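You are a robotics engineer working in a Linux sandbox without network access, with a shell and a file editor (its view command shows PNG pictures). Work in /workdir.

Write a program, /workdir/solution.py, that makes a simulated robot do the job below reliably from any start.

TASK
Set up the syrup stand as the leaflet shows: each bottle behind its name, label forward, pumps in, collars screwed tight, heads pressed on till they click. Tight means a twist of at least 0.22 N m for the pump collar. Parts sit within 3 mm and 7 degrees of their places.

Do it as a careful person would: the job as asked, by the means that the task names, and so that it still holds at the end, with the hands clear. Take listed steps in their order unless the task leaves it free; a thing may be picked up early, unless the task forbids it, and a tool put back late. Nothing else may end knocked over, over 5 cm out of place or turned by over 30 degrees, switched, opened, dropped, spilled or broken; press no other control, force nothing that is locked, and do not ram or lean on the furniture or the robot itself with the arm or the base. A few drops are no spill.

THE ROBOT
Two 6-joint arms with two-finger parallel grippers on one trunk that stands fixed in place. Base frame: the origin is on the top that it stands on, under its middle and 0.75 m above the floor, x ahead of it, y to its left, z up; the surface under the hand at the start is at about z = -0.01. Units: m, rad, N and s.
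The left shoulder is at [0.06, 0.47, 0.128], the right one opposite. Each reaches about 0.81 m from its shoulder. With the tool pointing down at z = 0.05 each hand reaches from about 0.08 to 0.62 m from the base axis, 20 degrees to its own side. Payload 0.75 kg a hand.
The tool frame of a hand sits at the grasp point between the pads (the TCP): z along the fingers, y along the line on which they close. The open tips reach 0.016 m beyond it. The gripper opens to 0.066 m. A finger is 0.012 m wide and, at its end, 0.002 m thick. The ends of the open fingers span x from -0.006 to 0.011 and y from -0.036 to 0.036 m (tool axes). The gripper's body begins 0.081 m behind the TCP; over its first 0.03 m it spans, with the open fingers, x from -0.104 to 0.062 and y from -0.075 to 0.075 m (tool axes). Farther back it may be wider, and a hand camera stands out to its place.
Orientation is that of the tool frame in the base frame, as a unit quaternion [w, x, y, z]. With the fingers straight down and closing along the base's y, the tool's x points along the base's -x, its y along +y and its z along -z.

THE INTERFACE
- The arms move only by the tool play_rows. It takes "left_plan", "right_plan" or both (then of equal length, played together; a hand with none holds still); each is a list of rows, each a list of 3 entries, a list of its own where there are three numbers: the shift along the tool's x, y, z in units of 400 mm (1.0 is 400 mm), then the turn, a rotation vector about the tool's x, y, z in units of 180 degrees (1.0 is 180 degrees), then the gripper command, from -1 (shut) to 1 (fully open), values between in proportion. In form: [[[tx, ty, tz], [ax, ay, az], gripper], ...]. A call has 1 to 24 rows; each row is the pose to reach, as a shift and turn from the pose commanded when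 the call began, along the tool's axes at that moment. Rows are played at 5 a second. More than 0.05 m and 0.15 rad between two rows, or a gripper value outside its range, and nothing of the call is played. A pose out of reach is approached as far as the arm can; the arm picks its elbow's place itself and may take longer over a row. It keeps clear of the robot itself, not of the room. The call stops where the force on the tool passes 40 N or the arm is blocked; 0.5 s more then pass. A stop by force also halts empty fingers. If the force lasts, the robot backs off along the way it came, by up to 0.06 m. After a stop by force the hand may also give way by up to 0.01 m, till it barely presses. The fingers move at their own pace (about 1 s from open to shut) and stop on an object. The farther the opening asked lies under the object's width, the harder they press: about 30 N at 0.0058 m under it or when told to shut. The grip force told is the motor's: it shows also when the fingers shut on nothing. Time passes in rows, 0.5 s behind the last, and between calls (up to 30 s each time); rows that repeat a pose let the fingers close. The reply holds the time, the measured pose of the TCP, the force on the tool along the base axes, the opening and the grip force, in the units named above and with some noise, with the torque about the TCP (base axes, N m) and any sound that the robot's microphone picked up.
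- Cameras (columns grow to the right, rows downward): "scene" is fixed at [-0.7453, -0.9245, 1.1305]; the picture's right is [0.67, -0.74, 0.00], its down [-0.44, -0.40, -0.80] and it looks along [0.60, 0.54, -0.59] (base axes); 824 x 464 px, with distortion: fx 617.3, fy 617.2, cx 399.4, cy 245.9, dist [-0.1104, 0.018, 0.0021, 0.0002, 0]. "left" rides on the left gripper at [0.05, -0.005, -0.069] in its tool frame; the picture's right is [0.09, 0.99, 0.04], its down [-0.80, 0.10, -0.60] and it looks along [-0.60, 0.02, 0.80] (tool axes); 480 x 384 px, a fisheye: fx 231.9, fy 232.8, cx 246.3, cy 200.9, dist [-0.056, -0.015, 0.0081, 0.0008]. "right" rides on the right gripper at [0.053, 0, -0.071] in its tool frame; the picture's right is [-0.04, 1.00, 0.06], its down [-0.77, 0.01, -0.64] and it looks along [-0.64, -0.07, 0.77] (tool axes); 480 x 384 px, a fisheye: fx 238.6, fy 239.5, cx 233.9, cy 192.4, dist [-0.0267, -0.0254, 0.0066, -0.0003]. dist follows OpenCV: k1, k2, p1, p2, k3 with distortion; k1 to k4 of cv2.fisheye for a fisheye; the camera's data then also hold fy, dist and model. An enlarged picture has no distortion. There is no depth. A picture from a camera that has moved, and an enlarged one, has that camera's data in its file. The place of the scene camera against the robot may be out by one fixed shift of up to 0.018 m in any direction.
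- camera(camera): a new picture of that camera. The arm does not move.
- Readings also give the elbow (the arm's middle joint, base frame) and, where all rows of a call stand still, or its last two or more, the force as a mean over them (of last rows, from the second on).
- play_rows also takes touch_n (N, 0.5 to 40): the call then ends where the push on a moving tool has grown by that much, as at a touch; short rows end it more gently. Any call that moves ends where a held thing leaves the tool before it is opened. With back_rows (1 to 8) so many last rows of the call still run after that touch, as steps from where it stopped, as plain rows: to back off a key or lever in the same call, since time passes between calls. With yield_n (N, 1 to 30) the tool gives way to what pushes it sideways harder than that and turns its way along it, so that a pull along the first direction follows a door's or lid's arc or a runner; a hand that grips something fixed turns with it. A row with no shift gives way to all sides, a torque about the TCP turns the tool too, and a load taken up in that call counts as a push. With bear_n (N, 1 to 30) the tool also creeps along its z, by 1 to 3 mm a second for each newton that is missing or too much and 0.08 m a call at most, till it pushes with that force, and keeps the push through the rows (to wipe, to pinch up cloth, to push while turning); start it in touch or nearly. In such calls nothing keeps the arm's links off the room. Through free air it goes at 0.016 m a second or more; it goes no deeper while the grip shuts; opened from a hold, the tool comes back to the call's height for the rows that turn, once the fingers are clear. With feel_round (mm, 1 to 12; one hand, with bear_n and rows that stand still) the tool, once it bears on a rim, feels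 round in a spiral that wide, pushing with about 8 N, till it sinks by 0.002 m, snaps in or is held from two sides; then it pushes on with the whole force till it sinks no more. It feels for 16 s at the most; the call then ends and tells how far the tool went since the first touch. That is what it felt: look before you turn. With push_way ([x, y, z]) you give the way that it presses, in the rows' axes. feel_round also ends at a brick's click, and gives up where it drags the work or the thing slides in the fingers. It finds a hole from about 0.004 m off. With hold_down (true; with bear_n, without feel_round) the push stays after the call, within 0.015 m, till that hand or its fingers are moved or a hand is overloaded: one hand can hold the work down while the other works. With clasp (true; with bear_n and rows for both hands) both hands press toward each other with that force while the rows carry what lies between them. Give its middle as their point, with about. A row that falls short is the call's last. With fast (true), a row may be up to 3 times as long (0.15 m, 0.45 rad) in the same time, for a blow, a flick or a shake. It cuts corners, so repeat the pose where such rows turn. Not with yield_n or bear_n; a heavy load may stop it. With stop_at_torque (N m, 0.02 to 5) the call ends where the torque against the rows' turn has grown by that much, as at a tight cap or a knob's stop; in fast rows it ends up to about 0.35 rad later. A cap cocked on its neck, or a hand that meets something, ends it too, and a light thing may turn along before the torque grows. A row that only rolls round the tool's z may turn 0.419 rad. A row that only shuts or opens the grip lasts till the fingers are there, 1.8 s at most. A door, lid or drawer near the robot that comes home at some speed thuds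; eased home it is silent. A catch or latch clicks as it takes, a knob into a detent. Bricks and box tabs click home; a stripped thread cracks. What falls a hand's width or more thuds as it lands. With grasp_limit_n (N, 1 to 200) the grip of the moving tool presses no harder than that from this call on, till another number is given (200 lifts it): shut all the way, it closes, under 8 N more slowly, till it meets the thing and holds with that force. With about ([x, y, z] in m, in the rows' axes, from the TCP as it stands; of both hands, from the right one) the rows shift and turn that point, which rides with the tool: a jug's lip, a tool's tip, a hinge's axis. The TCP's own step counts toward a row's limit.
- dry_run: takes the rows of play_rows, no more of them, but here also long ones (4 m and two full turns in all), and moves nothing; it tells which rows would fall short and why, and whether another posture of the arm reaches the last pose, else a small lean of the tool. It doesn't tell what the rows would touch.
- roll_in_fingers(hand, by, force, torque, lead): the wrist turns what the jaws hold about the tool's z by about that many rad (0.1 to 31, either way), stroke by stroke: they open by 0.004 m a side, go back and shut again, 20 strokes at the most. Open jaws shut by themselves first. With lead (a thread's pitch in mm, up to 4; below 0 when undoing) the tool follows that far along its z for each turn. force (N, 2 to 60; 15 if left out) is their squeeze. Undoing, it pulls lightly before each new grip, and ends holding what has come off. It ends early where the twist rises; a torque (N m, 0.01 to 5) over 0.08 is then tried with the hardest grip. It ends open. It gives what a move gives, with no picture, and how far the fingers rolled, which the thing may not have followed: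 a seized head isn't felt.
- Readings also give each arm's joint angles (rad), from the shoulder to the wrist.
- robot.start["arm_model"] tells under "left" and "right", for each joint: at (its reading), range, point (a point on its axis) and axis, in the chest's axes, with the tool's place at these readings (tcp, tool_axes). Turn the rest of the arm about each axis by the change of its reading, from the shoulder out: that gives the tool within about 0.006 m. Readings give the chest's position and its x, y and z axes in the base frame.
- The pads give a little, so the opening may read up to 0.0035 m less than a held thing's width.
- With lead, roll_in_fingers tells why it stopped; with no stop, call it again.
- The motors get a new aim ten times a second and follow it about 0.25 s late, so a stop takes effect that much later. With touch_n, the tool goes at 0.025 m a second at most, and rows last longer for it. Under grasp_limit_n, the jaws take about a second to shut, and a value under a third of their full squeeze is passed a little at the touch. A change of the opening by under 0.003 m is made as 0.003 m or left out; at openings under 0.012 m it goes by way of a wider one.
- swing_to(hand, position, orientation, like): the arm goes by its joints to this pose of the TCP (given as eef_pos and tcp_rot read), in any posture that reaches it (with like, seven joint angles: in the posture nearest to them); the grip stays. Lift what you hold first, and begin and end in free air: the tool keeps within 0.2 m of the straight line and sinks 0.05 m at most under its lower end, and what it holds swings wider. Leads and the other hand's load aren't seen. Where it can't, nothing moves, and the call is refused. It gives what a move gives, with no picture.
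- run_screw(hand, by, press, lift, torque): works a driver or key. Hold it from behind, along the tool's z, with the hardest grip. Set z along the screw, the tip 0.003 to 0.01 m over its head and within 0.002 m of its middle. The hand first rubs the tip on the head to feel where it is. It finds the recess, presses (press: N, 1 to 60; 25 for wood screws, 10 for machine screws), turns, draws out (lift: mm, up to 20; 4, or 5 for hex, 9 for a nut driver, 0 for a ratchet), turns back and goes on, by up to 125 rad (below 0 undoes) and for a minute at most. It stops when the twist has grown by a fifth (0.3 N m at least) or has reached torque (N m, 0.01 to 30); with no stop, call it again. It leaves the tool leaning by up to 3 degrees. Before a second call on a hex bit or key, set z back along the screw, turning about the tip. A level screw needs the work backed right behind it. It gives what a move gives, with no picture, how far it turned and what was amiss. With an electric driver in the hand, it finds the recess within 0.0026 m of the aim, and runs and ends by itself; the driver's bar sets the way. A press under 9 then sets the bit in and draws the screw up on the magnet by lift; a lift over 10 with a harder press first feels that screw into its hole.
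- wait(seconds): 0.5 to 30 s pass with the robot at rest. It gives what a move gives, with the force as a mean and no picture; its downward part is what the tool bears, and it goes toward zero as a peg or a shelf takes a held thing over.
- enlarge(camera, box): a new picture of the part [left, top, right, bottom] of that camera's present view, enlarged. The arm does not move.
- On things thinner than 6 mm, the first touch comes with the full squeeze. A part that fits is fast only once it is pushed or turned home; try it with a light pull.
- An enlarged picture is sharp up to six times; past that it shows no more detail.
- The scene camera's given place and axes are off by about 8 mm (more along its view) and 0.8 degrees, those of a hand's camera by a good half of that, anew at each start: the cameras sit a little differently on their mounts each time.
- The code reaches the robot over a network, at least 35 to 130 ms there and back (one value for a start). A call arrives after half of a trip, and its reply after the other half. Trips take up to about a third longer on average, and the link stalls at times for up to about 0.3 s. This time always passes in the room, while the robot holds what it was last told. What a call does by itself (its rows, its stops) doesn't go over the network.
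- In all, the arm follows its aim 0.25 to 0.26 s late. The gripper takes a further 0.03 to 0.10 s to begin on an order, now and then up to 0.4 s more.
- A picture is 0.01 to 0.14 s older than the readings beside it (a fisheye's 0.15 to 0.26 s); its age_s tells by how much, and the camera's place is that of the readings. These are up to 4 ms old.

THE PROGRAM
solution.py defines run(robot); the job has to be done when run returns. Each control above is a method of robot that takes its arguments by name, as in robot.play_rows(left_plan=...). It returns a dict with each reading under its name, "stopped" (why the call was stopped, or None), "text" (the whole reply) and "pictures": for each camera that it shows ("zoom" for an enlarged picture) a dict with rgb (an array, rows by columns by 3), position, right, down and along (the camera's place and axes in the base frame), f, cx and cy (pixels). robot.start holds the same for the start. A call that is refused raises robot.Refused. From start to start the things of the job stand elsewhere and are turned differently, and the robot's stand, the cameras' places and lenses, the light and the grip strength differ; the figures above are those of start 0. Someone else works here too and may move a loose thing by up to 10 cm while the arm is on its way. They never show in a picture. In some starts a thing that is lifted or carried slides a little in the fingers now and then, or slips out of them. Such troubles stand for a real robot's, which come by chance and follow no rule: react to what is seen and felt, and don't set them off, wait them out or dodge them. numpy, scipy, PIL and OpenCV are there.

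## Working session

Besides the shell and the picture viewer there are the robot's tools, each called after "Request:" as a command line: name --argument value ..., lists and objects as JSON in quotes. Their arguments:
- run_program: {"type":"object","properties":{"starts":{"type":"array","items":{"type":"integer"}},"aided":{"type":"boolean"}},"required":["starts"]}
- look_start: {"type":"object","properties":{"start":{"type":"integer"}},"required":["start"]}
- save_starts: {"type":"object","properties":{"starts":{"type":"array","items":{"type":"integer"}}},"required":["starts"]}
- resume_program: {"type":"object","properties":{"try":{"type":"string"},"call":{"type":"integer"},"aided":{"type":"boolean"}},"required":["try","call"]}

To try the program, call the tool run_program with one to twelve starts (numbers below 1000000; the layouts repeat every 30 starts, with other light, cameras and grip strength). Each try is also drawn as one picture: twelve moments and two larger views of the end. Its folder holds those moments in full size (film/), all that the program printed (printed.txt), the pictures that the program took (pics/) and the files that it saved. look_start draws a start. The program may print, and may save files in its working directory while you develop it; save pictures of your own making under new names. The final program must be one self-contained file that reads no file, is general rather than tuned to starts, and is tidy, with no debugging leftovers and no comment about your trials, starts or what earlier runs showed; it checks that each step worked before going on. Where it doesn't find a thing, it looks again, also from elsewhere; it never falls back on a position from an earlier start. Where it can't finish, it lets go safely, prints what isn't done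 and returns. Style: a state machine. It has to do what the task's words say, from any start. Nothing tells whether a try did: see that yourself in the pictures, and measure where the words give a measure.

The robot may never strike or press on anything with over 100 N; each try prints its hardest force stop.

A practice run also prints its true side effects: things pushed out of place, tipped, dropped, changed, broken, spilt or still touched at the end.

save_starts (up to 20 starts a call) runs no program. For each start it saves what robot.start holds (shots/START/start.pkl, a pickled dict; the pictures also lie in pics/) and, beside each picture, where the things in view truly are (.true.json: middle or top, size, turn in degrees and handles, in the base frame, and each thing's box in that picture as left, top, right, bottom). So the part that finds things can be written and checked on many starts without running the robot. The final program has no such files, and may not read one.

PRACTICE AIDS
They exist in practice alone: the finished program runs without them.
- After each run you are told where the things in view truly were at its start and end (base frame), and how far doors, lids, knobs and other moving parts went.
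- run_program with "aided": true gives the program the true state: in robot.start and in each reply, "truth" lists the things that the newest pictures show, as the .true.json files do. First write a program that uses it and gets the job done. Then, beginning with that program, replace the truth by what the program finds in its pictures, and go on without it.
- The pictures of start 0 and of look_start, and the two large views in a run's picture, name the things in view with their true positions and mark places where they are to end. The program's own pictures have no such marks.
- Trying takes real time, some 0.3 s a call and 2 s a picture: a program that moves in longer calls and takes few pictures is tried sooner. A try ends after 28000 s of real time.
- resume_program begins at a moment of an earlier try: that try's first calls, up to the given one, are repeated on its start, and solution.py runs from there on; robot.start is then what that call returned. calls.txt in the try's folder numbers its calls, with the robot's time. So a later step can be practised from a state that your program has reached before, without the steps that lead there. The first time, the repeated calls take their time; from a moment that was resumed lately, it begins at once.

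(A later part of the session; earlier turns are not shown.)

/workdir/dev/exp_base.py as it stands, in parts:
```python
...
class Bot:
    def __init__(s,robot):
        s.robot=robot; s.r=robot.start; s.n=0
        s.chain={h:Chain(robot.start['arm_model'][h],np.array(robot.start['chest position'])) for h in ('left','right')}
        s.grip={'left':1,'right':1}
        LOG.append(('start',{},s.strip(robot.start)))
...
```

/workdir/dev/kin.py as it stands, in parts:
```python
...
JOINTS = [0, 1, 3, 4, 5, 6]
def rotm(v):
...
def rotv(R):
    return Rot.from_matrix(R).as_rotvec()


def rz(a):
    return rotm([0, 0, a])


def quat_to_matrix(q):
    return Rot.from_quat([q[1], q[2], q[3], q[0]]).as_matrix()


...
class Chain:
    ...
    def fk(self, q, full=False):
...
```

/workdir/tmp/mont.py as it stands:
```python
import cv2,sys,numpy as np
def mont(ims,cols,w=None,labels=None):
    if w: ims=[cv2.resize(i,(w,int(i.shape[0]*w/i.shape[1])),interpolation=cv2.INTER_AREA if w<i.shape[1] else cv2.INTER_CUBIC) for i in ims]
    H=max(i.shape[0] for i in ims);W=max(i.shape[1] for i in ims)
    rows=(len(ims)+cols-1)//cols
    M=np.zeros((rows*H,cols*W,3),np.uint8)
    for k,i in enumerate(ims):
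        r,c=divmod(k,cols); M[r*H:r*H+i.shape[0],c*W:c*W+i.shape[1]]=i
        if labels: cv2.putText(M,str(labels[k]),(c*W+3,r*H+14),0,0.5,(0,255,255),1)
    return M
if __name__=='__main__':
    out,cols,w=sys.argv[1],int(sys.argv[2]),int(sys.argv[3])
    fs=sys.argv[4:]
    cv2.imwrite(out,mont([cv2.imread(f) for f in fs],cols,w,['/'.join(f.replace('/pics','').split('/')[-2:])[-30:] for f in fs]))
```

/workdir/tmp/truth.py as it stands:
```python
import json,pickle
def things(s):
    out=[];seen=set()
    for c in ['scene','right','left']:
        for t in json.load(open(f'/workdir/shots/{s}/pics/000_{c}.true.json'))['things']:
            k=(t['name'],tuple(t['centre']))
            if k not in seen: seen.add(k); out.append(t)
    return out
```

View /workdir/tmp/a.png

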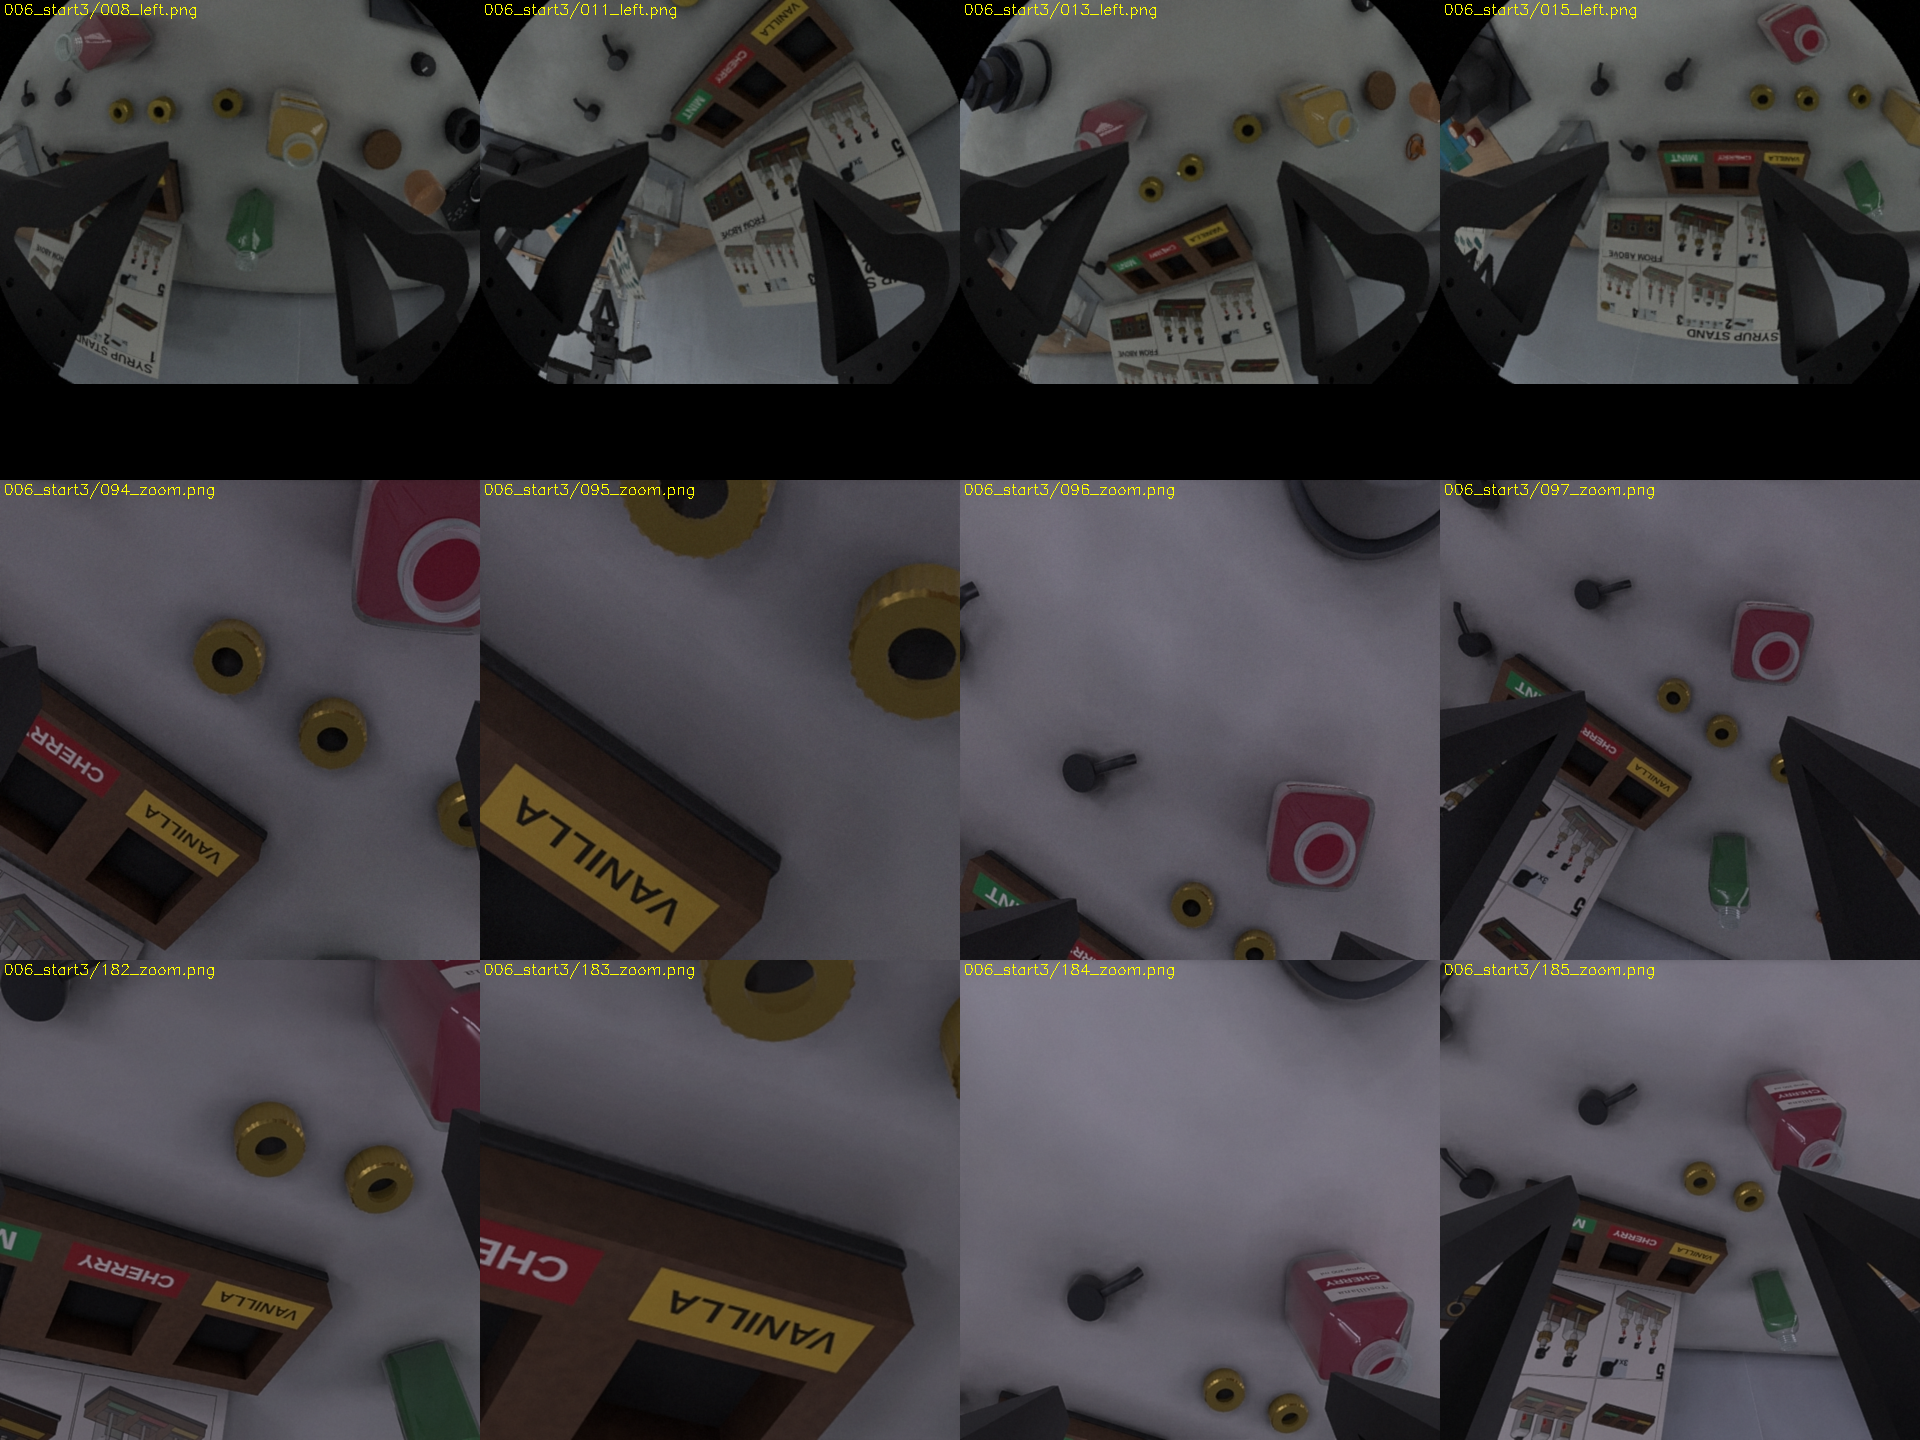

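```bash
cd /workdir && cat > dev/off.py <<'E'
import sys,json,pickle,glob,cv2,numpy as np,re
sys.path[:0]=['/workdir/dev','/workdir/tmp']
from kin import *
from mont import mont
np.set_printoptions(suppress=True,linewidth=220,precision=3)
def loadpic(f):
    p=json.load(open(f[:-4]+'.json'))
    for k in ('position','right','down','along','dist'):
        if k in p: p[k]=np.array(p[k],float)
    p['rgb']=cv2.imread(f)[:,:,::-1].copy(); p['file']=f
    return p
def loadrun(d):
    L=pickle.load(open(glob.glob(d+'/**/log.pkl',recursive=True)[0],'rb'))
    fs=sorted([f for f in glob.glob(d+'/pics/*.png') if not f.split('/')[-1].startswith('000')],key=lambda f:int(f.split('/')[-1].split('_')[0]))
    out=[];last=L[0][2];i=0
    for n,(name,kw,r) in enumerate(L):
        if 'time_s' in r: last=r
        if name in('camera','enlarge'):
            p=loadpic(fs[i]);i+=1; p['cam']=kw['camera'];p['read']=last;p['n']=n;p['truth']=r.get('truth');p['zoom']=name=='enlarge';out.append(p)
    return L,out
def camR(p):
    u,_,vt=np.linalg.svd(np.array([p['right'],p['down'],p['along']]).T);return u@vt
def proj(p,X,C=None,R=None):
    C=p['position'] if C is None else C; R=camR(p) if R is None else R
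    d=(np.asarray(X,float)-C)@R
    x,y,z=d[...,0],d[...,1],d[...,2]
    m=p.get('model')
    if m=='fisheye':
        r=np.hypot(x,y)+1e-12;t=np.arctan2(r,z);k=p['dist'];t2=t*t
        s=t*(1+t2*(k[0]+t2*(k[1]+t2*(k[2]+t2*k[3]))))/r;x,y=x*s,y*s
    else:
        x,y=x/z,y/z
        if m=='radial':
            k=p['dist'];r=x*x+y*y;s=1+r*(k[0]+r*(k[1]+r*k[4]))
            x,y=x*s+2*k[2]*x*y+k[3]*(r+2*x*x),y*s+k[2]*(r+2*y*y)+2*k[3]*x*y
    return np.stack([p['cx']+p['f']*x,p['cy']+p.get('fy',p['f'])*y],-1)
def rect(p,O,ex,ey,w,h,res,C=None,R=None):
    a=np.arange(-w/2,w/2+1e-9,res);b=np.arange(h/2,-h/2-1e-9,-res)
    X=np.array(O)+a[None,:,None]*ex+b[:,None,None]*ey
    uv=proj(p,X,C,R).astype(np.float32)
    return cv2.remap(p['rgb'],uv[...,0],uv[...,1],cv2.INTER_CUBIC)
def bright(im,q=99.5):
    return (np.clip(im/np.percentile(im,q),0,1)**.8*255).astype(np.uint8)
def save(f,im): cv2.imwrite(f,np.ascontiguousarray(im[...,::-1]) if im.ndim==3 else im)
def grid(im,w,h,res,step=.01):
    im=im.copy()
    for k in range(-int(w/2/step),int(w/2/step)+1):
        x=int(round((k*step+w/2)/res)); im[::4,min(x,im.shape[1]-1)]=(0,255,255); cv2.putText(im,str(int(round(k*step*1000))),(x+1,10),0,.35,(255,255,0))
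    for k in range(-int(h/2/step),int(h/2/step)+1):
        y=int(round((h/2-k*step)/res)); im[min(y,im.shape[0]-1),::4]=(0,255,255); cv2.putText(im,str(int(round(k*step*1000))),(0,y-1),0,.35,(255,255,0))
    return im
E
python3 -c "
import sys; sys.path.insert(0,'dev')
from off import *
from truth import things
for s in range(40):
    T={t['name']:t for t in things(s)}
    print(s,*[(T[n]['size'] if n in T else None) for n in ('syrup stand','pump holder','syrup pump','mint syrup bottle','pump head')],T['syrup pump']['foot_top_z'],T['pump head']['foot_top_z'][0]) if s in (0,30,1,31,3,33,9,39,16,8,38) else 0
L,P=loadrun('runs/006_start9')
t=[t for t in L[0][2]['truth'] if t['name']=='syrup stand'][0];print(t)
R=rz(np.radians(t['yaw']));O=np.array(t['centre'][:2]+[t['foot_top_z'][1]])
save('tmp/a.png',grid(bright(rect(P[1],O,R[:,0],R[:,1],.32,.18,.0002)),.32,.18,.0002))
"
```

```text
0 [0.236, 0.098, 0.03] [0.17, 0.066, 0.111] [0.025, 0.025, 0.14] [0.048, 0.048, 0.113] [0.024, 0.052, 0.02] [0.001, 0.142] -0.01
1 [0.246, 0.102, 0.031] [0.177, 0.069, 0.115] [0.026, 0.026, 0.146] [0.05, 0.05, 0.117] [0.025, 0.054, 0.021] [0.007, 0.153] -0.005
3 [0.252, 0.105, 0.032] [0.181, 0.071, 0.118] [0.026, 0.026, 0.15] [0.051, 0.051, 0.12] [0.026, 0.055, 0.021] [0.005, 0.154] -0.007
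8 None [0.173, 0.068, 0.113] [0.025, 0.025, 0.143] [0.049, 0.049, 0.115] [0.024, 0.053, 0.02] [0.01, 0.153] -0.001
9 [0.243, 0.1, 0.03] [0.174, 0.068, 0.114] [0.025, 0.025, 0.144] [0.049, 0.049, 0.116] [0.025, 0.053, 0.02] [0.004, 0.148] -0.007
16 [0.246, 0.102, 0.031] [0.177, 0.069, 0.115] [0.026, 0.026, 0.146] [0.05, 0.05, 0.117] [0.025, 0.054, 0.021] [0.011, 0.157] -0.001
30 [0.236, 0.098, 0.03] [0.17, 0.066, 0.111] [0.025, 0.025, 0.14] [0.048, 0.048, 0.113] [0.024, 0.052, 0.02] [0.001, 0.142] -0.01
31 [0.246, 0.102, 0.031] [0.177, 0.069, 0.115] [0.026, 0.026, 0.146] [0.05, 0.05, 0.117] [0.025, 0.054, 0.021] [0.007, 0.153] -0.005
33 [0.252, 0.105, 0.032] [0.181, 0.071, 0.118] [0.026, 0.026, 0.15] [0.051, 0.051, 0.12] [0.026, 0.055, 0.021] [0.005, 0.154] -0.007
38 [0.24, 0.1, 0.03] [0.173, 0.068, 0.113] [0.025, 0.025, 0.143] [0.049, 0.049, 0.115] [0.024, 0.053, 0.02] [0.01, 0.153] -0.001
39 [0.243, 0.1, 0.03] [0.174, 0.068, 0.114] [0.025, 0.025, 0.144] [0.049, 0.049, 0.116] [0.025, 0.053, 0.02] [0.004, 0.148] -0.007
{'name': 'syrup stand', 'centre': [0.375, -0.072, 0.008], 'size': [0.243, 0.1, 0.03], 'yaw': -94.0, 'tilt': 0, 'foot_top_z': [-0.007, 0.023]}
```

View /workdir/tmp/a.png

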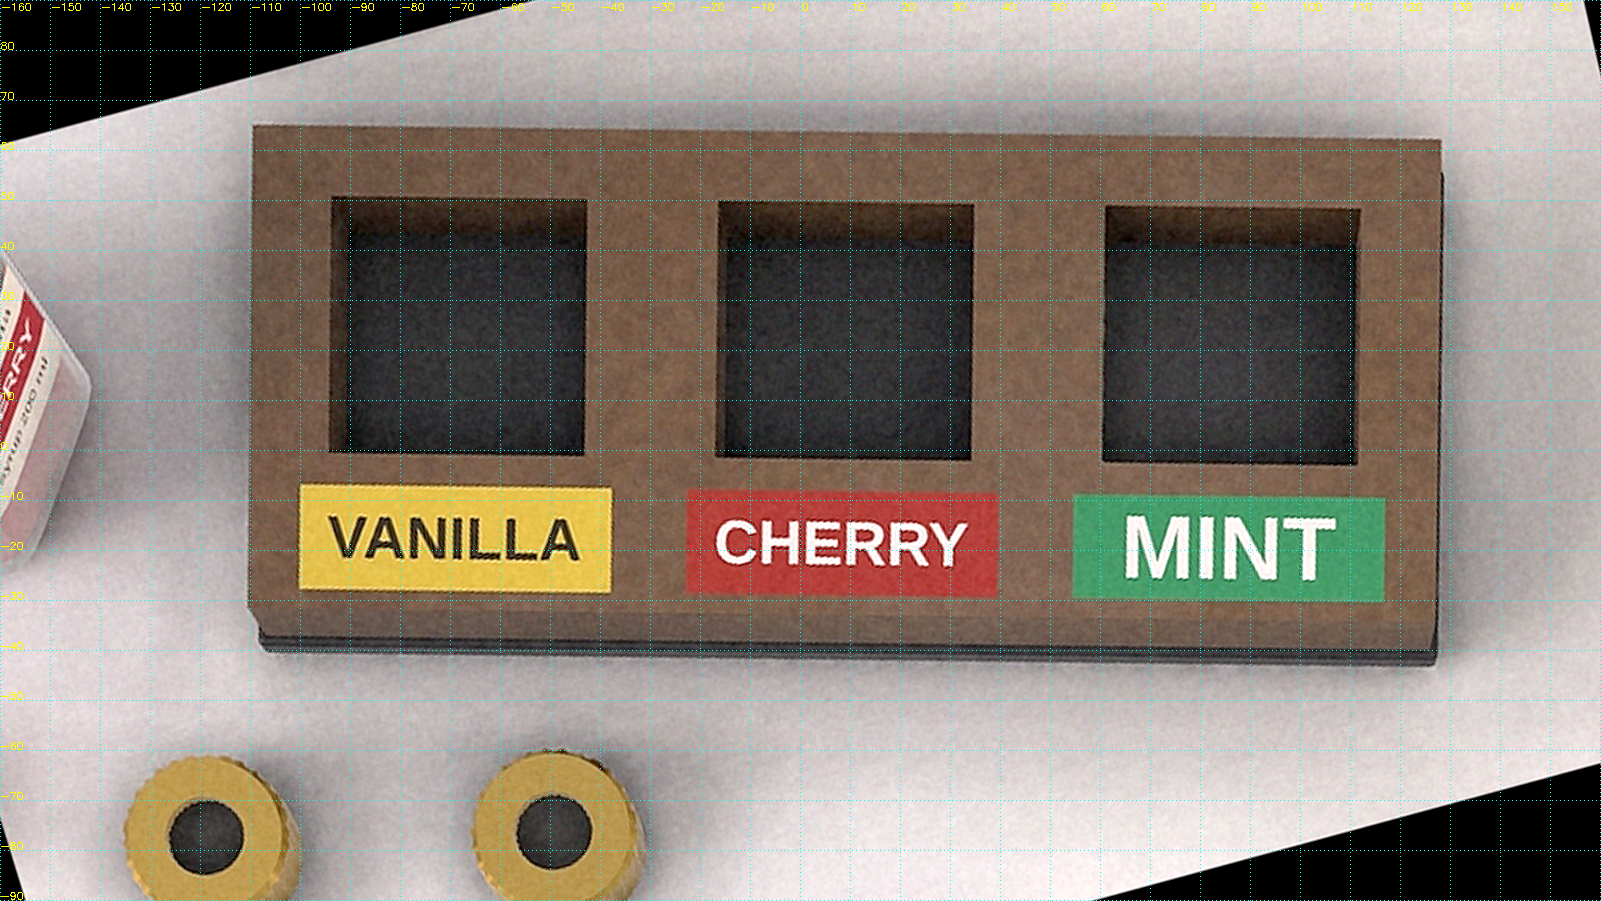

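```bash
cd /workdir && cat > dev/study1.py <<'E'
from off import *
from scipy.optimize import least_squares
from scipy.ndimage import map_coordinates, gaussian_filter1d
COL=dict(table=(1,1,1),wood=(.52,.38,.28),pocket=(.2,.17,.15),vanilla=(1.17,1.0,.25),cherry=(.9,.23,.23),mint=(.27,.8,.47),gold=(.92,.73,.25),black=(.22,.22,.24),paper=(1.2,1.2,1.2))
def step(a,b): return np.log(np.array(COL[b])+.1)-np.log(np.array(COL[a])+.1)
def seg(p,q,n,out,c,m=.1):
    p,q=np.array(p,float),np.array(q,float);t=np.linspace(m,1-m,n)[:,None];T=(q-p)/np.linalg.norm(q-p)
    return np.hstack([p+t*(q-p),np.tile(np.r_[T,out,c],(n,1))])
def box(cx,cy,z,w,h,c,nw,nh,skip=()):
    o=[]
    for s in(-1,1):
        if s not in skip:o.append(seg([cx-w/2,cy+s*h/2,z],[cx+w/2,cy+s*h/2,z],nw,[0,s,0],c))
        o.append(seg([cx+s*w/2,cy-h/2,z],[cx+s*w/2,cy+h/2,z],nh,[s,0,0],c,.15))
    return np.vstack(o)
def circ(c,r,n,col):
    a=np.arange(n)*2*np.pi/n;N=np.c_[np.cos(a),np.sin(a),0*a]
    return np.hstack([np.array(c)+r*N,np.c_[-np.sin(a),np.cos(a),0*a],N,np.tile(col,(n,1))])
def stand(g=(.2395,.0973,.0514,.0088,.0626,.0212,-.0342)):
    o=[box(0,0,0,g[0],g[1],step('wood','table'),24,10,skip=(-1,))]
    for i,n in enumerate(('vanilla','cherry','mint')):
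        o.append(box((i-1)*.078,g[3],0,g[2],g[2],step('pocket','wood'),6,6))
        o.append(box((i-1)*.078,g[6],0,g[4],g[5],step(n,'wood'),8,3))
    return np.vstack(o)
def place(M,O,R,k=1): return np.hstack([k*M[:,:3]@R.T+O,M[:,3:6]@R.T,M[:,6:9]@R.T,M[:,9:]])
def geo(p,M,C,R):
    u=proj(p,M[:,:3],C,R);t=proj(p,M[:,:3]+1e-4*M[:,3:6],C,R)-u;o=proj(p,M[:,:3]+1e-4*M[:,6:9],C,R)-u
    n=np.c_[-t[:,1],t[:,0]];n/=np.linalg.norm(n,axis=1)[:,None];n*=np.sign((n*o).sum(1))[:,None]
    return u,n
def samp(im,uv): 
    s=uv.shape[:-1];uv=uv.reshape(s[0],-1,2).astype(np.float32)
    r=cv2.remap(im,uv[...,0],uv[...,1],cv2.INTER_LINEAR);return r.reshape(s+im.shape[2:])
def find(p,M,C,R,reach):
    u,n=geo(p,M,C,R);s=np.arange(-reach-3,reach+3.1,.5)
    uv=u[:,None]+s[None,:,None]*n[:,None];I=samp(p['f32'],uv);ok=samp(p['mask'],uv[:,6:-6]).min(1)>0
    g=gaussian_filter1d(I,1.6,axis=1,order=1)*2;m=gaussian_filter1d(I,4,axis=1)+8
    c=M[:,9:12]/np.linalg.norm(M[:,9:12],axis=1)[:,None]
    raw=(g*c[:,None]/(I.mean(1)[:,None]+8)).sum(2);sc=raw*np.exp(-.5*(s/reach/1.2)**2)
    j=sc[:,6:-6].argmax(1)+6;i=np.arange(len(M));a,b,d=raw[i,j-1],raw[i,j],raw[i,j+1]
    off=s[j]+.5*np.clip((a-d)/(2*(a-2*b+d)-1e-9),-1,1)
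    ok&=b>.08*np.linalg.norm(M[:,9:12],axis=1)
    return u+off[:,None]*n,n,ok
def coarse(p,M,C,R):
    L=cv2.GaussianBlur(np.log(p['f32']+8),(0,0),1.5);gx=cv2.Sobel(L,-1,1,0)/8*p['mask'][...,None];gy=cv2.Sobel(L,-1,0,1)/8*p['mask'][...,None]
    c=M[:,9:12]/(M[:,9:12]**2).sum(1)[:,None]
    best=(-1e9,)
    d=M[:,:3].mean(0)-C;d/=np.linalg.norm(d);e1=np.cross(d,R[:,0]);e1/=np.linalg.norm(e1);e2=np.cross(d,e1)
    for a in np.radians([-6,-3,0,3,6]):
        Ra=rotm(d*a)@R;u,n=geo(p,M,C,Ra);j1=(proj(p,M[:,:3],C,rotm(e1*.05)@Ra)-proj(p,M[:,:3],C,rotm(-e1*.05)@Ra))/.1;j2=(proj(p,M[:,:3],C,rotm(e2*.05)@Ra)-proj(p,M[:,:3],C,rotm(-e2*.05)@Ra))/.1
        G=np.stack(np.meshgrid(*[np.arange(-.16,.161,.008)]*2),-1).reshape(-1,2)
        uv=u[:,None]+G[None,:,:1]*j1[:,None]+G[None,:,1:]*j2[:,None]
        s=((samp(gx,uv)*n[:,None,:1]+samp(gy,uv)*n[:,None,1:])*c[:,None]).sum(2);s=np.clip(s,-.12,.12).sum(0);k=s.argmax()
        if s[k]>best[0]:best=(s[k],rotm(e1*G[k,0]+e2*G[k,1])@Ra)
    return best[1]
if __name__=='__main__':
  for run in sys.argv[1:]:
    L,P=loadrun(run);T=L[0][2]['truth'];t=[t for t in T if t['name']=='syrup stand'][0]
    k=t['size'][0]/.2455;z0=t['foot_top_z'][0]
    cols=np.array([c['centre'][:2] for c in T if 'collar' in c['name']]);
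    heads=np.array([np.array(c['centre'][:2])+(rz(np.radians(c['yaw']))@[0,.0145*k,0])[:2] for c in T if 'head' in c['name']])
    O=np.array(t['centre'][:2]+[z0+.031*k]);Rs=rz(np.radians(t['yaw']))
    def model(w):
        M=[place(stand(w[:7]),O,Rs,k)]
        for c in w[7:13].reshape(3,2): M+=[circ([*c,z0+.0166*k],w[19]*k,10,step('black','gold')),circ([*c,z0+.0166*k],w[20]*k,24,step('gold','table')),circ([*c,z0],w[20]*k,24,step('gold','table'))]
        for c in w[13:19].reshape(3,2): M+=[circ([*c,z0+.0207*k],w[21]*k,20,step('black','table')),circ([*c,z0],w[21]*k,20,step('black','table'))]
        return np.vstack(M)
    w=np.r_[.2395,.0973,.0514,.0088,.0626,.0212,-.0342,cols.ravel(),heads.ravel(),.0075,.017,.0125]
    M=model(w);outer=np.zeros(len(M),bool);outer[:44]=1
    for nm in('gold','black'):outer|=np.abs(M[:,9:]-step(nm,'table')).sum(1)<1e-6
    P=[p for p in P if not p['zoom'] and p['cam']!='scene']
    for h in('left','right'):
        mx=np.percentile([p['rgb'].max(2) for p in P if p['cam']==h],85,axis=0)
        mask=cv2.erode((mx>.62*np.percentile(mx,80)).astype(np.uint8),np.ones((5,5)),borderValue=0)
        for p in P:
            if p['cam']==h:p['mask']=mask;p['f32']=p['rgb'].astype(np.float32)
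    def meas(p,M,reach):
        q,n,ok=find(p,M,p['C'],p['R'],reach);face=((p['C']-M[:,:3])*M[:,6:9]).sum(1)
        ok&=~outer|np.where(M[:,2]>z0+.001,face<-.01,face>.01);p['obs']=q,n,ok
    def res(p,X,x):
        q,n,ok=p['obs'];return ((proj(p,X[ok],p['C']+x[:3],rotm(x[3:])@p['R'])-q[ok])*n[ok]).sum(1)
    def fit(p,M,reach):
        meas(p,M,reach)
        s=least_squares(lambda x:np.r_[res(p,M[:,:3],x),(p['C']+x[:3]-p['position'])*20],np.zeros(6),loss='cauchy',f_scale=reach/5,x_scale=.01)
        p['C']=p['C']+s.x[:3];p['R']=rotm(s.x[3:])@p['R'];p['H']=s.jac.T@s.jac;p['inl']=(abs(s.fun)<.6).sum();p['med']=np.median(abs(s.fun))
    for p in P:
        p['C']=p['position'].copy();p['R']=coarse(p,M[::2],p['C'],camR(p))
        for reach in(7,5,3,2):fit(p,M,reach)
    for it in range(4):
        H=np.eye(len(w))*1e3;g=np.zeros(len(w));dM=[model(w+1e-5*e)[:,:3] for e in np.eye(len(w))]
        for p in P:
            if p['inl']<100:continue
            r=res(p,M[:,:3],np.zeros(6));W=1/np.sqrt(1+(r/.5)**2)
            A=np.array([(res(p,M[:,:3],1e-5*e)-r)/1e-5*W for e in np.eye(6)]).T;B=np.array([(res(p,X,np.zeros(6))-r)/1e-5*W for X in dM]).T
            B-=A@np.linalg.lstsq(A,B,rcond=None)[0];H+=B.T@B;g+=B.T@(r*W)
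        w=w-np.linalg.solve(H,g);M=model(w)
        for p in P:fit(p,M,3);fit(p,M,2)
    print(run,w[:7]*1e3,w[19:]*1e3,(w[7:19]-np.r_[cols.ravel(),heads.ravel()]).round(4)*1e3)
    print([p['inl'] .item()for p in P],np.median([p['med'] for p in P]))
    pickle.dump((L[0][2],[{a:p[a] for a in('cam','read','C','R','H','inl','position','right','down','along')} for p in P]),open(run+'/poses.pkl','wb'))
E
cd dev && time python3 study1.py ../runs/006_start{3,9,16}
```

```text
../runs/006_start3 [239.37   94.694  50.861   7.316  63.145  21.346 -35.244] [ 7.203 16.387 10.757] [ 0.4 -0.8  0.2 -0.2  0.3  0.8  0.3  2.  -0.9  2.3  0.9  2.8]
[153, 230, 266, 276, 236, 278, 298, 175, 282, 211, 224, 208, 229, 271, 250, 186, 261, 258, 205, 254, 231, 246, 245, 275, 231, 259, 267, 194, 252, 221, 235, 218, 253, 232, 268, 228, 269, 241, 268, 292, 278, 199, 272, 288, 222, 272, 274, 251, 231, 270, 289, 205, 291, 264, 284, 282, 295, 284, 250, 269, 284, 250, 274, 241, 262, 282, 232, 224, 246, 263, 238, 251] 0.1451146531926973
../runs/006_start9 [239.417  95.799  50.806   8.159  63.141  21.349 -34.498] [ 7.225 16.352 10.708] [-0.6 -1.8  0.3 -1.1  0.2 -1.5  0.8 -1.1  0.4  0.5  0.5  0.2]
[160, 275, 261, 303, 156, 308, 218, 212, 283, 245, 277, 286, 256, 236, 221, 253, 297, 303, 266, 280, 229, 282, 188, 216, 289, 233, 267, 270, 247, 256, 271, 266, 99, 281, 248, 295, 293, 295, 233, 249, 260, 271, 205, 301, 293, 306, 330, 321, 231, 276, 210, 294, 202, 290, 246, 220, 271, 232, 272, 243, 266, 264, 242, 301, 161, 295, 204, 280, 139, 283, 189, 254] 0.1420583367350433
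../runs/006_start16 [239.415  94.764  50.906   7.597  63.128  21.374 -34.927] [ 7.305 16.51  10.863] [ 1.8  1.9 -0.2 -0.1 -0.2 -0.   0.8  0.7  0.3  0.8 -0.7 -1.4]
[166, 274, 274, 271, 251, 265, 222, 288, 140, 327, 332, 183, 279, 292, 272, 277, 296, 224, 270, 243, 250, 270, 263, 253, 234, 242, 262, 280, 219, 244, 245, 307, 170, 305, 219, 296, 185, 279, 193, 243, 230, 247, 241, 287, 289, 265, 255, 256, 245, 281, 224, 267, 283, 261, 269, 288, 269, 242, 321, 276, 254, 235, 259, 276, 270, 276, 200, 236, 270, 216, 268, 292] 0.15138926977151862
real	0m50.194s
user	0m51.277s
sys	0m2.187s
```

```bash
cd /workdir/dev && cat > study2.py <<'E'
from off import *
from scipy.optimize import least_squares
for run in sys.argv[1:]:
  st,P=pickle.load(open(run+'/poses.pkl','rb'))
  for h in('left','right'):
    ch=Chain(st['arm_model'][h],np.array(st['chest position']))
    Q=[p for p in P if p['cam']==h]
    prev=None
    for p in Q:
        p['q']=np.array(p['read'][h+'_joint angles'])[JOINTS]
        p['p']=np.array(p['read'][h+'_eef_pos']);p['Rt']=quat_to_matrix(p['read'][h+'_tcp_rot'])
        p['sg']=np.zeros(6) if prev is None else np.tanh((p['q']-prev)/.02);prev=p['q']
    Q=[p for p in Q if p['inl']>185]
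    mc=np.mean([p['Rt'].T@(p['position']-p['p']) for p in Q],0);mR=Rot.from_matrix([p['Rt'].T@camR(p) for p in Q]).mean().as_matrix()
    for p in Q:
        p['Rt']=camR(p)@mR.T
        p['Rtrue']=p['R']@mR.T;p['ptrue']=p['C']-p['Rtrue']@mc
    E=np.array([np.r_[(p['ptrue']-p['p'])*1e3,np.degrees(rotv(p['Rtrue']@p['Rt'].T)),np.degrees(rotv(p['Rt'].T@p['Rtrue']))] for p in Q])
    print(run,h,'mean',E.mean(0).round(1),'sd',E.std(0).round(2))
    def pred(p,x,use):
        _,_,pts,axs=ch.fk(p['q'],True);tip=p['p']
        ms=[(.8,(pts[1]+pts[2])/2,1),(.7,(pts[2]+pts[4])/2,2),(.9,(pts[4]*.6+tip*.4),5)]
        tau=np.array([sum(m*np.cross(c-pts[j],[0,0,-9.8])@axs[j] for m,c,l in ms if l>=j) for j in range(6)])
        dq=x[6:12]*('off' in use)+x[12:18]*tau*('grav' in use)+x[18:24]*p['sg']*('back' in use)+x[30:36]*(p['q']-np.mean([a['q'] for a in Q],0))*('gain' in use)
        p0,R0=ch.fk(p['q']);p1,R1=ch.fk(p['q']+dq)
        Rt=R1@R0.T@p['Rt'];pt=p['p']+p1-p0
        C=pt+Rt@(mc+x[:3]);R=Rt@rotm(x[3:6])@mR
        W=rotm(x[27:30]*[1 if 'base' in use else 0,1 if 'base' in use else 0,.2]);o=np.array([.38,0,0])
        return W@(C-o)+o+x[24:27]*(1 if 'base' in use else .03),W@R
    for use in(['off'],['base'],['off','base'],['off','grav'],['off','grav','back'],['off','grav','back','base','gain']):
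        def f(x,raw=False):
            o=[]
            for p in Q:
                C,R=pred(p,x,use);e=np.r_[C-p['C'],rotv(R@p['R'].T)]
                if raw:o.append(np.r_[e[:3]*1e3,np.degrees(e[3:])]);continue
                if 'W' not in p:p['W']=np.linalg.cholesky(np.linalg.inv(np.linalg.inv(p['H'])*.5+np.diag([.0005**2]*3+[.002**2]*3))).T
                o.append(p['W']@e)
            return np.array(o) if raw else np.r_[np.ravel(o),x/.05]
        s=least_squares(f,np.zeros(36),max_nfev=4);x=s.x
        print('  ',use,round(s.cost),f(x,True).std(0).round(2),'mount',(x[:3]*1e3).round(1),np.degrees(x[3:6]).round(1),*[f"{n} {np.degrees(x[i:i+6]).round(2)}" for n,i in(('off',6),('grav',12),('back',18),('gain',30)) if n in use],*([(x[24:27]*1e3).round(1),np.degrees(x[27:30]).round(1)] if 'base' in use else []))
E
time python3 study2.py ../runs/006_start{3,9,16}
```

```text
../runs/006_start3 left mean [ 1.2 -0.7  1.8  0.5 -0.8 -0.5 -0.6 -0.3  0.7] sd [1.74 1.59 0.89 0.18 0.18 0.12 0.36 0.37 0.21]
   ['off'] 54 [1.19 0.92 0.76 0.09 0.16 0.07] mount [-2.4 -0.5 -3.5] [-0.2  0.  -0. ] off [ 0.38  0.06 -0.31 -0.82  0.28 -0.22]
   ['base'] 160 [1.34 0.9  1.29 0.17 0.15 0.12] mount [-2.  -0.7 -4.1] [-0.2  0.1  0.3] [ 3. -0. -1.] [ 0.3 -0.7 -1.1]
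   ['off', 'base'] 50 [1.11 0.88 0.78 0.09 0.15 0.08] mount [-2.2 -0.4 -4.1] [-0.2 -0.  -0. ] off [ 0.36 -0.23 -0.37 -0.77  0.4  -0.21] [ 0.5 -0.3 -6.4] [ 0.2  0.  -0. ]
   ['off', 'grav'] 51 [1.18 0.95 0.68 0.1  0.16 0.07] mount [-2.5 -0.6 -2.9] [-0.2  0.  -0. ] off [ 0.38 -0.04 -1.46 -0.82  0.28 -0.21] grav [ 0.    0.01  0.3  -0.07 -0.05  0.06]
   ['off', 'grav', 'back'] 42 [1.1  0.79 0.67 0.1  0.16 0.06] mount [-2.2 -0.7 -2.7] [-0.2  0.1  0. ] off [ 0.37 -0.01 -1.56 -0.84  0.23 -0.13] grav [-0.    0.01  0.34 -0.08 -0.12  0.08] back [-0.04 -0.06 -0.09 -0.    0.   -0.05]
   ['off', 'grav', 'back', 'base', 'gain'] 21 [0.76 0.48 0.61 0.09 0.15 0.06] mount [-1.7 -0.3 -5.7] [-0.2  0.1  0.1] off [ 0.4   0.38 -1.58 -0.85  0.17 -0.03] grav [ 0.   -0.13  0.4  -0.44 -1.36  0.07] back [-0.01  0.03  0.01  0.01  0.01 -0.03] gain [-0.33  0.02 -0.71 -0.03 -0.67 -0.1 ] [ 0.5  0.1 -8. ] [ 0.3  0.1 -0. ]
../runs/006_start3 right mean [-4.   9.6  1.1  2.3 -0.1 -4.3 -0.9 -1.4  4.6] sd [2.6  2.04 1.78 0.9  0.88 0.64 1.09 0.8  0.1 ]
   ['off'] 47 [0.82 0.73 0.55 0.08 0.11 0.07] mount [-1.   7.1 -0.6] [-0.1 -0.1  2.5] off [ 0.56 -0.62  0.62 -0.24 -1.97  2.22]
   ['base'] 658 [1.18 0.88 2.05 0.38 0.5  0.48] mount [-0.4  8.2 -6.8] [-0.2 -0.2  4.9] [ 2.1 13.2 -1. ] [ 1.3 -1.1  1. ]
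   ['off', 'base'] 42 [0.78 0.73 0.44 0.07 0.1  0.07] mount [-0.9  7.  -1. ] [-0.1 -0.2  2.4] off [-0.01 -0.72  0.54 -0.29 -1.91  2.24] [-5.8  3.2 -4.3] [-0.   0.2  0. ]
   ['off', 'grav'] 40 [0.71 0.74 0.55 0.09 0.1  0.07] mount [-0.9  6.8 -1. ] [-0.1 -0.1  2.5] off [ 0.59 -0.99  2.79 -0.26 -2.11  2.29] grav [-0.    0.03 -0.5   0.08  0.53 -0.01]
   ['off', 'grav', 'back'] 38 [0.69 0.72 0.56 0.09 0.1  0.07] mount [-0.8  6.8 -1. ] [-0.1 -0.1  2.5] off [ 0.58 -0.94  2.61 -0.26 -2.12  2.29] grav [-0.    0.03 -0.45  0.07  0.44  0.02] back [-0.02 -0.01 -0.03 -0.   -0.03  0.01]
   ['off', 'grav', 'back', 'base', 'gain'] 17 [0.52 0.51 0.4  0.08 0.1  0.06] mount [-0.3  7.1 -2.8] [-0.1 -0.1  2.3] off [-0.02 -0.51  1.57 -0.38 -2.09  2.33] grav [-0.   -0.12 -0.14 -0.17 -0.37  0.06] back [ 0.    0.01  0.01  0.   -0.    0.  ] gain [-0.04  0.3  -0.62  0.05 -0.42  0.04] [-4.9  4.9 -5.9] [-0.1  0.2 -0.1]
../runs/006_start9 left mean [ 5.4  7.9  4.   1.2  1.3  0.3 -0.1  1.3 -0.5] sd [1.65 1.6  2.17 0.21 0.44 0.36 1.01 0.75 0.08]
   ['off'] 38 [0.62 0.66 0.78 0.08 0.09 0.09] mount [-0.9  2.9 -5.6] [ 0.6  0.2 -0.1] off [-0.57 -0.37  0.23  0.07  1.99  0.27]
   ['base'] 550 [1.36 0.98 3.06 0.23 0.29 0.31] mount [-2.   1.1 -2.4] [ 0.5  0.2 -0.5] [ 0.4 13.3 -0.9] [ 1.5  0.9 -0. ]
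   ['off', 'base'] 26 [0.58 0.68 0.58 0.07 0.09 0.09] mount [-0.8  2.9 -5.9] [ 0.5  0.2 -0.1] off [-0.1  -0.3   0.21 -0.05  2.07  0.27] [ 6.5 -2.9 -1.2] [-0.2  0.2  0.1]
   ['off', 'grav'] 35 [0.68 0.57 0.73 0.08 0.1  0.09] mount [-1.   2.8 -5.5] [ 0.5  0.2 -0.1] off [-0.59 -0.04 -1.29  0.08  2.03  0.32] grav [-0.   -0.02  0.34 -0.14 -0.2   0.03]
   ['off', 'grav', 'back'] 32 [0.68 0.54 0.71 0.08 0.1  0.08] mount [-1.   2.7 -5.6] [ 0.5  0.2 -0.1] off [-0.59 -0.01 -1.41  0.08  2.07  0.29] grav [-0.   -0.02  0.37 -0.2  -0.4   0.05] back [-0.01 -0.02 -0.03 -0.01 -0.03 -0.05]
   ['off', 'grav', 'back', 'base', 'gain'] 13 [0.47 0.44 0.53 0.08 0.08 0.06] mount [-0.7  2.8 -6.9] [ 0.5  0.2 -0.2] off [-0.08 -0.64 -0.6  -0.07  2.    0.22] grav [ 0.    0.02  0.29 -0.45 -0.73  0.01] back [ 0.01  0.01 -0.   -0.02 -0.01 -0.01] gain [-0.14 -0.52 -0.48 -0.17 -0.3  -0.08] [ 7.  -3.5 -2.4] [-0.2  0.2  0. ]
../runs/006_start9 right mean [ 3.2 -1.9  2.4 -3.6 -2.7  0.6  3.  -0.6 -1.5] sd [3.64 3.04 2.85 0.69 1.21 0.63 1.52 2.74 0.94]
   ['off'] 52 [0.6  0.73 0.71 0.11 0.11 0.06] mount [ 2.8  4.7 -6.1] [ 0.1 -0.1  0.2] off [ 1.02  0.11  0.05 -4.23  1.78  0.47]
   ['base'] 5251 [2.63 1.11 5.56 0.78 1.36 0.64] mount [ 3.7  4.5 -5. ] [ 0.3  0.1 -0.9] [ 18.1 -15.6  -3.5] [-2.9 -2.3 -1.6]
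   ['off', 'base'] 22 [0.48 0.54 0.55 0.07 0.09 0.06] mount [ 2.7  4.3 -6.8] [ 0.  -0.1  0.3] off [ 1.29 -0.06  0.13 -4.06  1.84  0.5 ] [ 8.   4.1 -2.7] [-0.2 -0.3  0.3]
   ['off', 'grav'] 51 [0.6  0.71 0.71 0.11 0.11 0.06] mount [ 2.8  4.7 -6.2] [ 0.1 -0.1  0.2] off [ 1.03  0.04  0.25 -4.23  1.76  0.47] grav [ 0.    0.01 -0.04 -0.02  0.06  0.05]
   ['off', 'grav', 'back'] 45 [0.53 0.72 0.7  0.1  0.1  0.06] mount [ 2.9  4.6 -6.4] [ 0.1 -0.1  0.2] off [ 1.05  0.03  0.58 -4.25  1.75  0.5 ] grav [ 0.    0.01 -0.12  0.01  0.08  0.04] back [-0.01 -0.06 -0.06 -0.   -0.05  0.04]
   ['off', 'grav', 'back', 'base', 'gain'] 14 [0.44 0.41 0.54 0.07 0.09 0.05] mount [ 3.1  4.6 -7.5] [ 0.  -0.   0.3] off [ 1.27  0.52  0.14 -4.13  1.69  0.44] grav [-0.   -0.14  0.05  0.42 -0.18 -0.01] back [ 0.01 -0.   -0.    0.   -0.01 -0.01] gain [-0.1   0.57 -0.35  0.26 -0.17  0.06] [ 8.1  4.9 -1.8] [-0.1 -0.3  0.3]
../runs/006_start16 left mean [ 2.6  8.   4.7 -2.4  5.5  3.5  2.6  2.8 -4.8] sd [2.26 5.76 2.37 1.08 0.55 0.64 2.39 2.42 1.32]
   ['off'] 43 [0.69 0.9  0.72 0.08 0.09 0.07] mount [-5.7  4.6 -5.6] [ 0.3  0.2 -1.2] off [-2.21 -0.31 -0.21  5.41  1.29  0.83]
   ['base'] 4317 [3.1  3.02 6.08 1.12 0.68 0.7 ] mount [-11.7   5.7  -5.2] [ 0.4  0.  -3.2] [-24.8  -1.5  -6.2] [-1.8  4.5  2.3]
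   ['off', 'base'] 37 [0.68 0.88 0.63 0.08 0.08 0.07] mount [-5.7  4.6 -6.3] [ 0.3  0.2 -1.1] off [-1.88 -0.25 -0.37  5.35  1.43  0.86] [ 1.9  2.2 -4.4] [-0.1  0.1  0.4]
   ['off', 'grav'] 41 [0.69 0.96 0.72 0.09 0.09 0.06] mount [-5.7  4.6 -5.4] [ 0.3  0.3 -1.2] off [-2.19 -0.56 -0.38  5.39  1.28  0.86] grav [ 0.    0.02  0.08 -0.02 -0.02  0.06]
   ['off', 'grav', 'back'] 33 [0.58 0.81 0.71 0.1  0.1  0.06] mount [-5.6  4.6 -5.1] [ 0.4  0.3 -1.1] off [-2.2  -0.65 -0.08  5.38  1.16  0.89] grav [ 0.    0.03  0.04 -0.13  0.06  0.01] back [-0.01 -0.09 -0.11 -0.02  0.01 -0.01]
   ['off', 'grav', 'back', 'base', 'gain'] 16 [0.44 0.59 0.59 0.09 0.08 0.06] mount [-5.1  4.6 -7.4] [ 0.2  0.3 -1. ] off [-1.81  0.1  -0.49  5.29  1.15  0.98] grav [ 0.   -0.07  0.16 -0.26 -0.92 -0.01] back [ 0.    0.01 -0.    0.    0.    0.01] gain [-0.3  -0.09 -0.63 -0.09 -0.55 -0.07] [ 2.8  1.5 -3. ] [-0.3  0.   0.3]
../runs/006_start16 right mean [ 0.4 -6.4  3.4  0.6  2.8 -0.1 -1.2  1.6  0.6] sd [1.61 2.53 2.31 0.86 0.22 0.44 1.48 1.33 0.7 ]
   ['off'] 53 [0.75 0.94 0.76 0.13 0.11 0.08] mount [ 1.3 -1.1 -4. ] [-0.2 -0.5 -0.2] off [-1.35 -0.42  0.    3.03  1.64 -0.36]
   ['base'] 1694 [2.05 2.31 4.   0.85 0.18 0.44] mount [-1.9 -1.3  0.7] [-0.1 -0.1 -0.1] [-11.9  -5.5  -1.2] [ 0.4  2.9 -0.8]
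   ['off', 'base'] 41 [0.78 0.95 0.6  0.12 0.11 0.08] mount [ 1.4 -0.9 -4.3] [-0.1 -0.5 -0.2] off [-0.7  -0.29 -0.13  2.92  1.73 -0.35] [ 6.6 -0.8 -3. ] [ 0.2  0.2 -0. ]
   ['off', 'grav'] 48 [0.68 0.9  0.76 0.12 0.11 0.08] mount [ 1.3 -1.3 -4.4] [-0.2 -0.5 -0.2] off [-1.32 -0.69  1.92  3.02  1.5  -0.32] grav [ 0.    0.02 -0.44 -0.11  0.46  0.02]
   ['off', 'grav', 'back'] 44 [0.67 0.84 0.71 0.13 0.11 0.08] mount [ 1.4 -1.3 -4.4] [-0.2 -0.5 -0.2] off [-1.33 -0.67  1.67  3.04  1.44 -0.28] grav [ 0.    0.02 -0.37 -0.14  0.43 -0.01] back [-0.02 -0.05 -0.05 -0.01 -0.02  0.  ]
   ['off', 'grav', 'back', 'base', 'gain'] 15 [0.53 0.53 0.61 0.09 0.11 0.06] mount [ 1.9 -1.  -6.6] [-0.2 -0.5 -0.3] off [-0.69 -0.21  0.54  2.83  1.57 -0.29] grav [-0.   -0.15  0.03  0.59 -0.89 -0.  ] back [ 0.   -0.03 -0.01 -0.01  0.01 -0.  ] gain [-0.02  0.49 -0.69  0.57 -0.6   0.03] [ 7.5  1.4 -7.4] [ 0.   0.3 -0.1]
real	2m4.989s
user	2m4.580s
sys	0m0.062s
```

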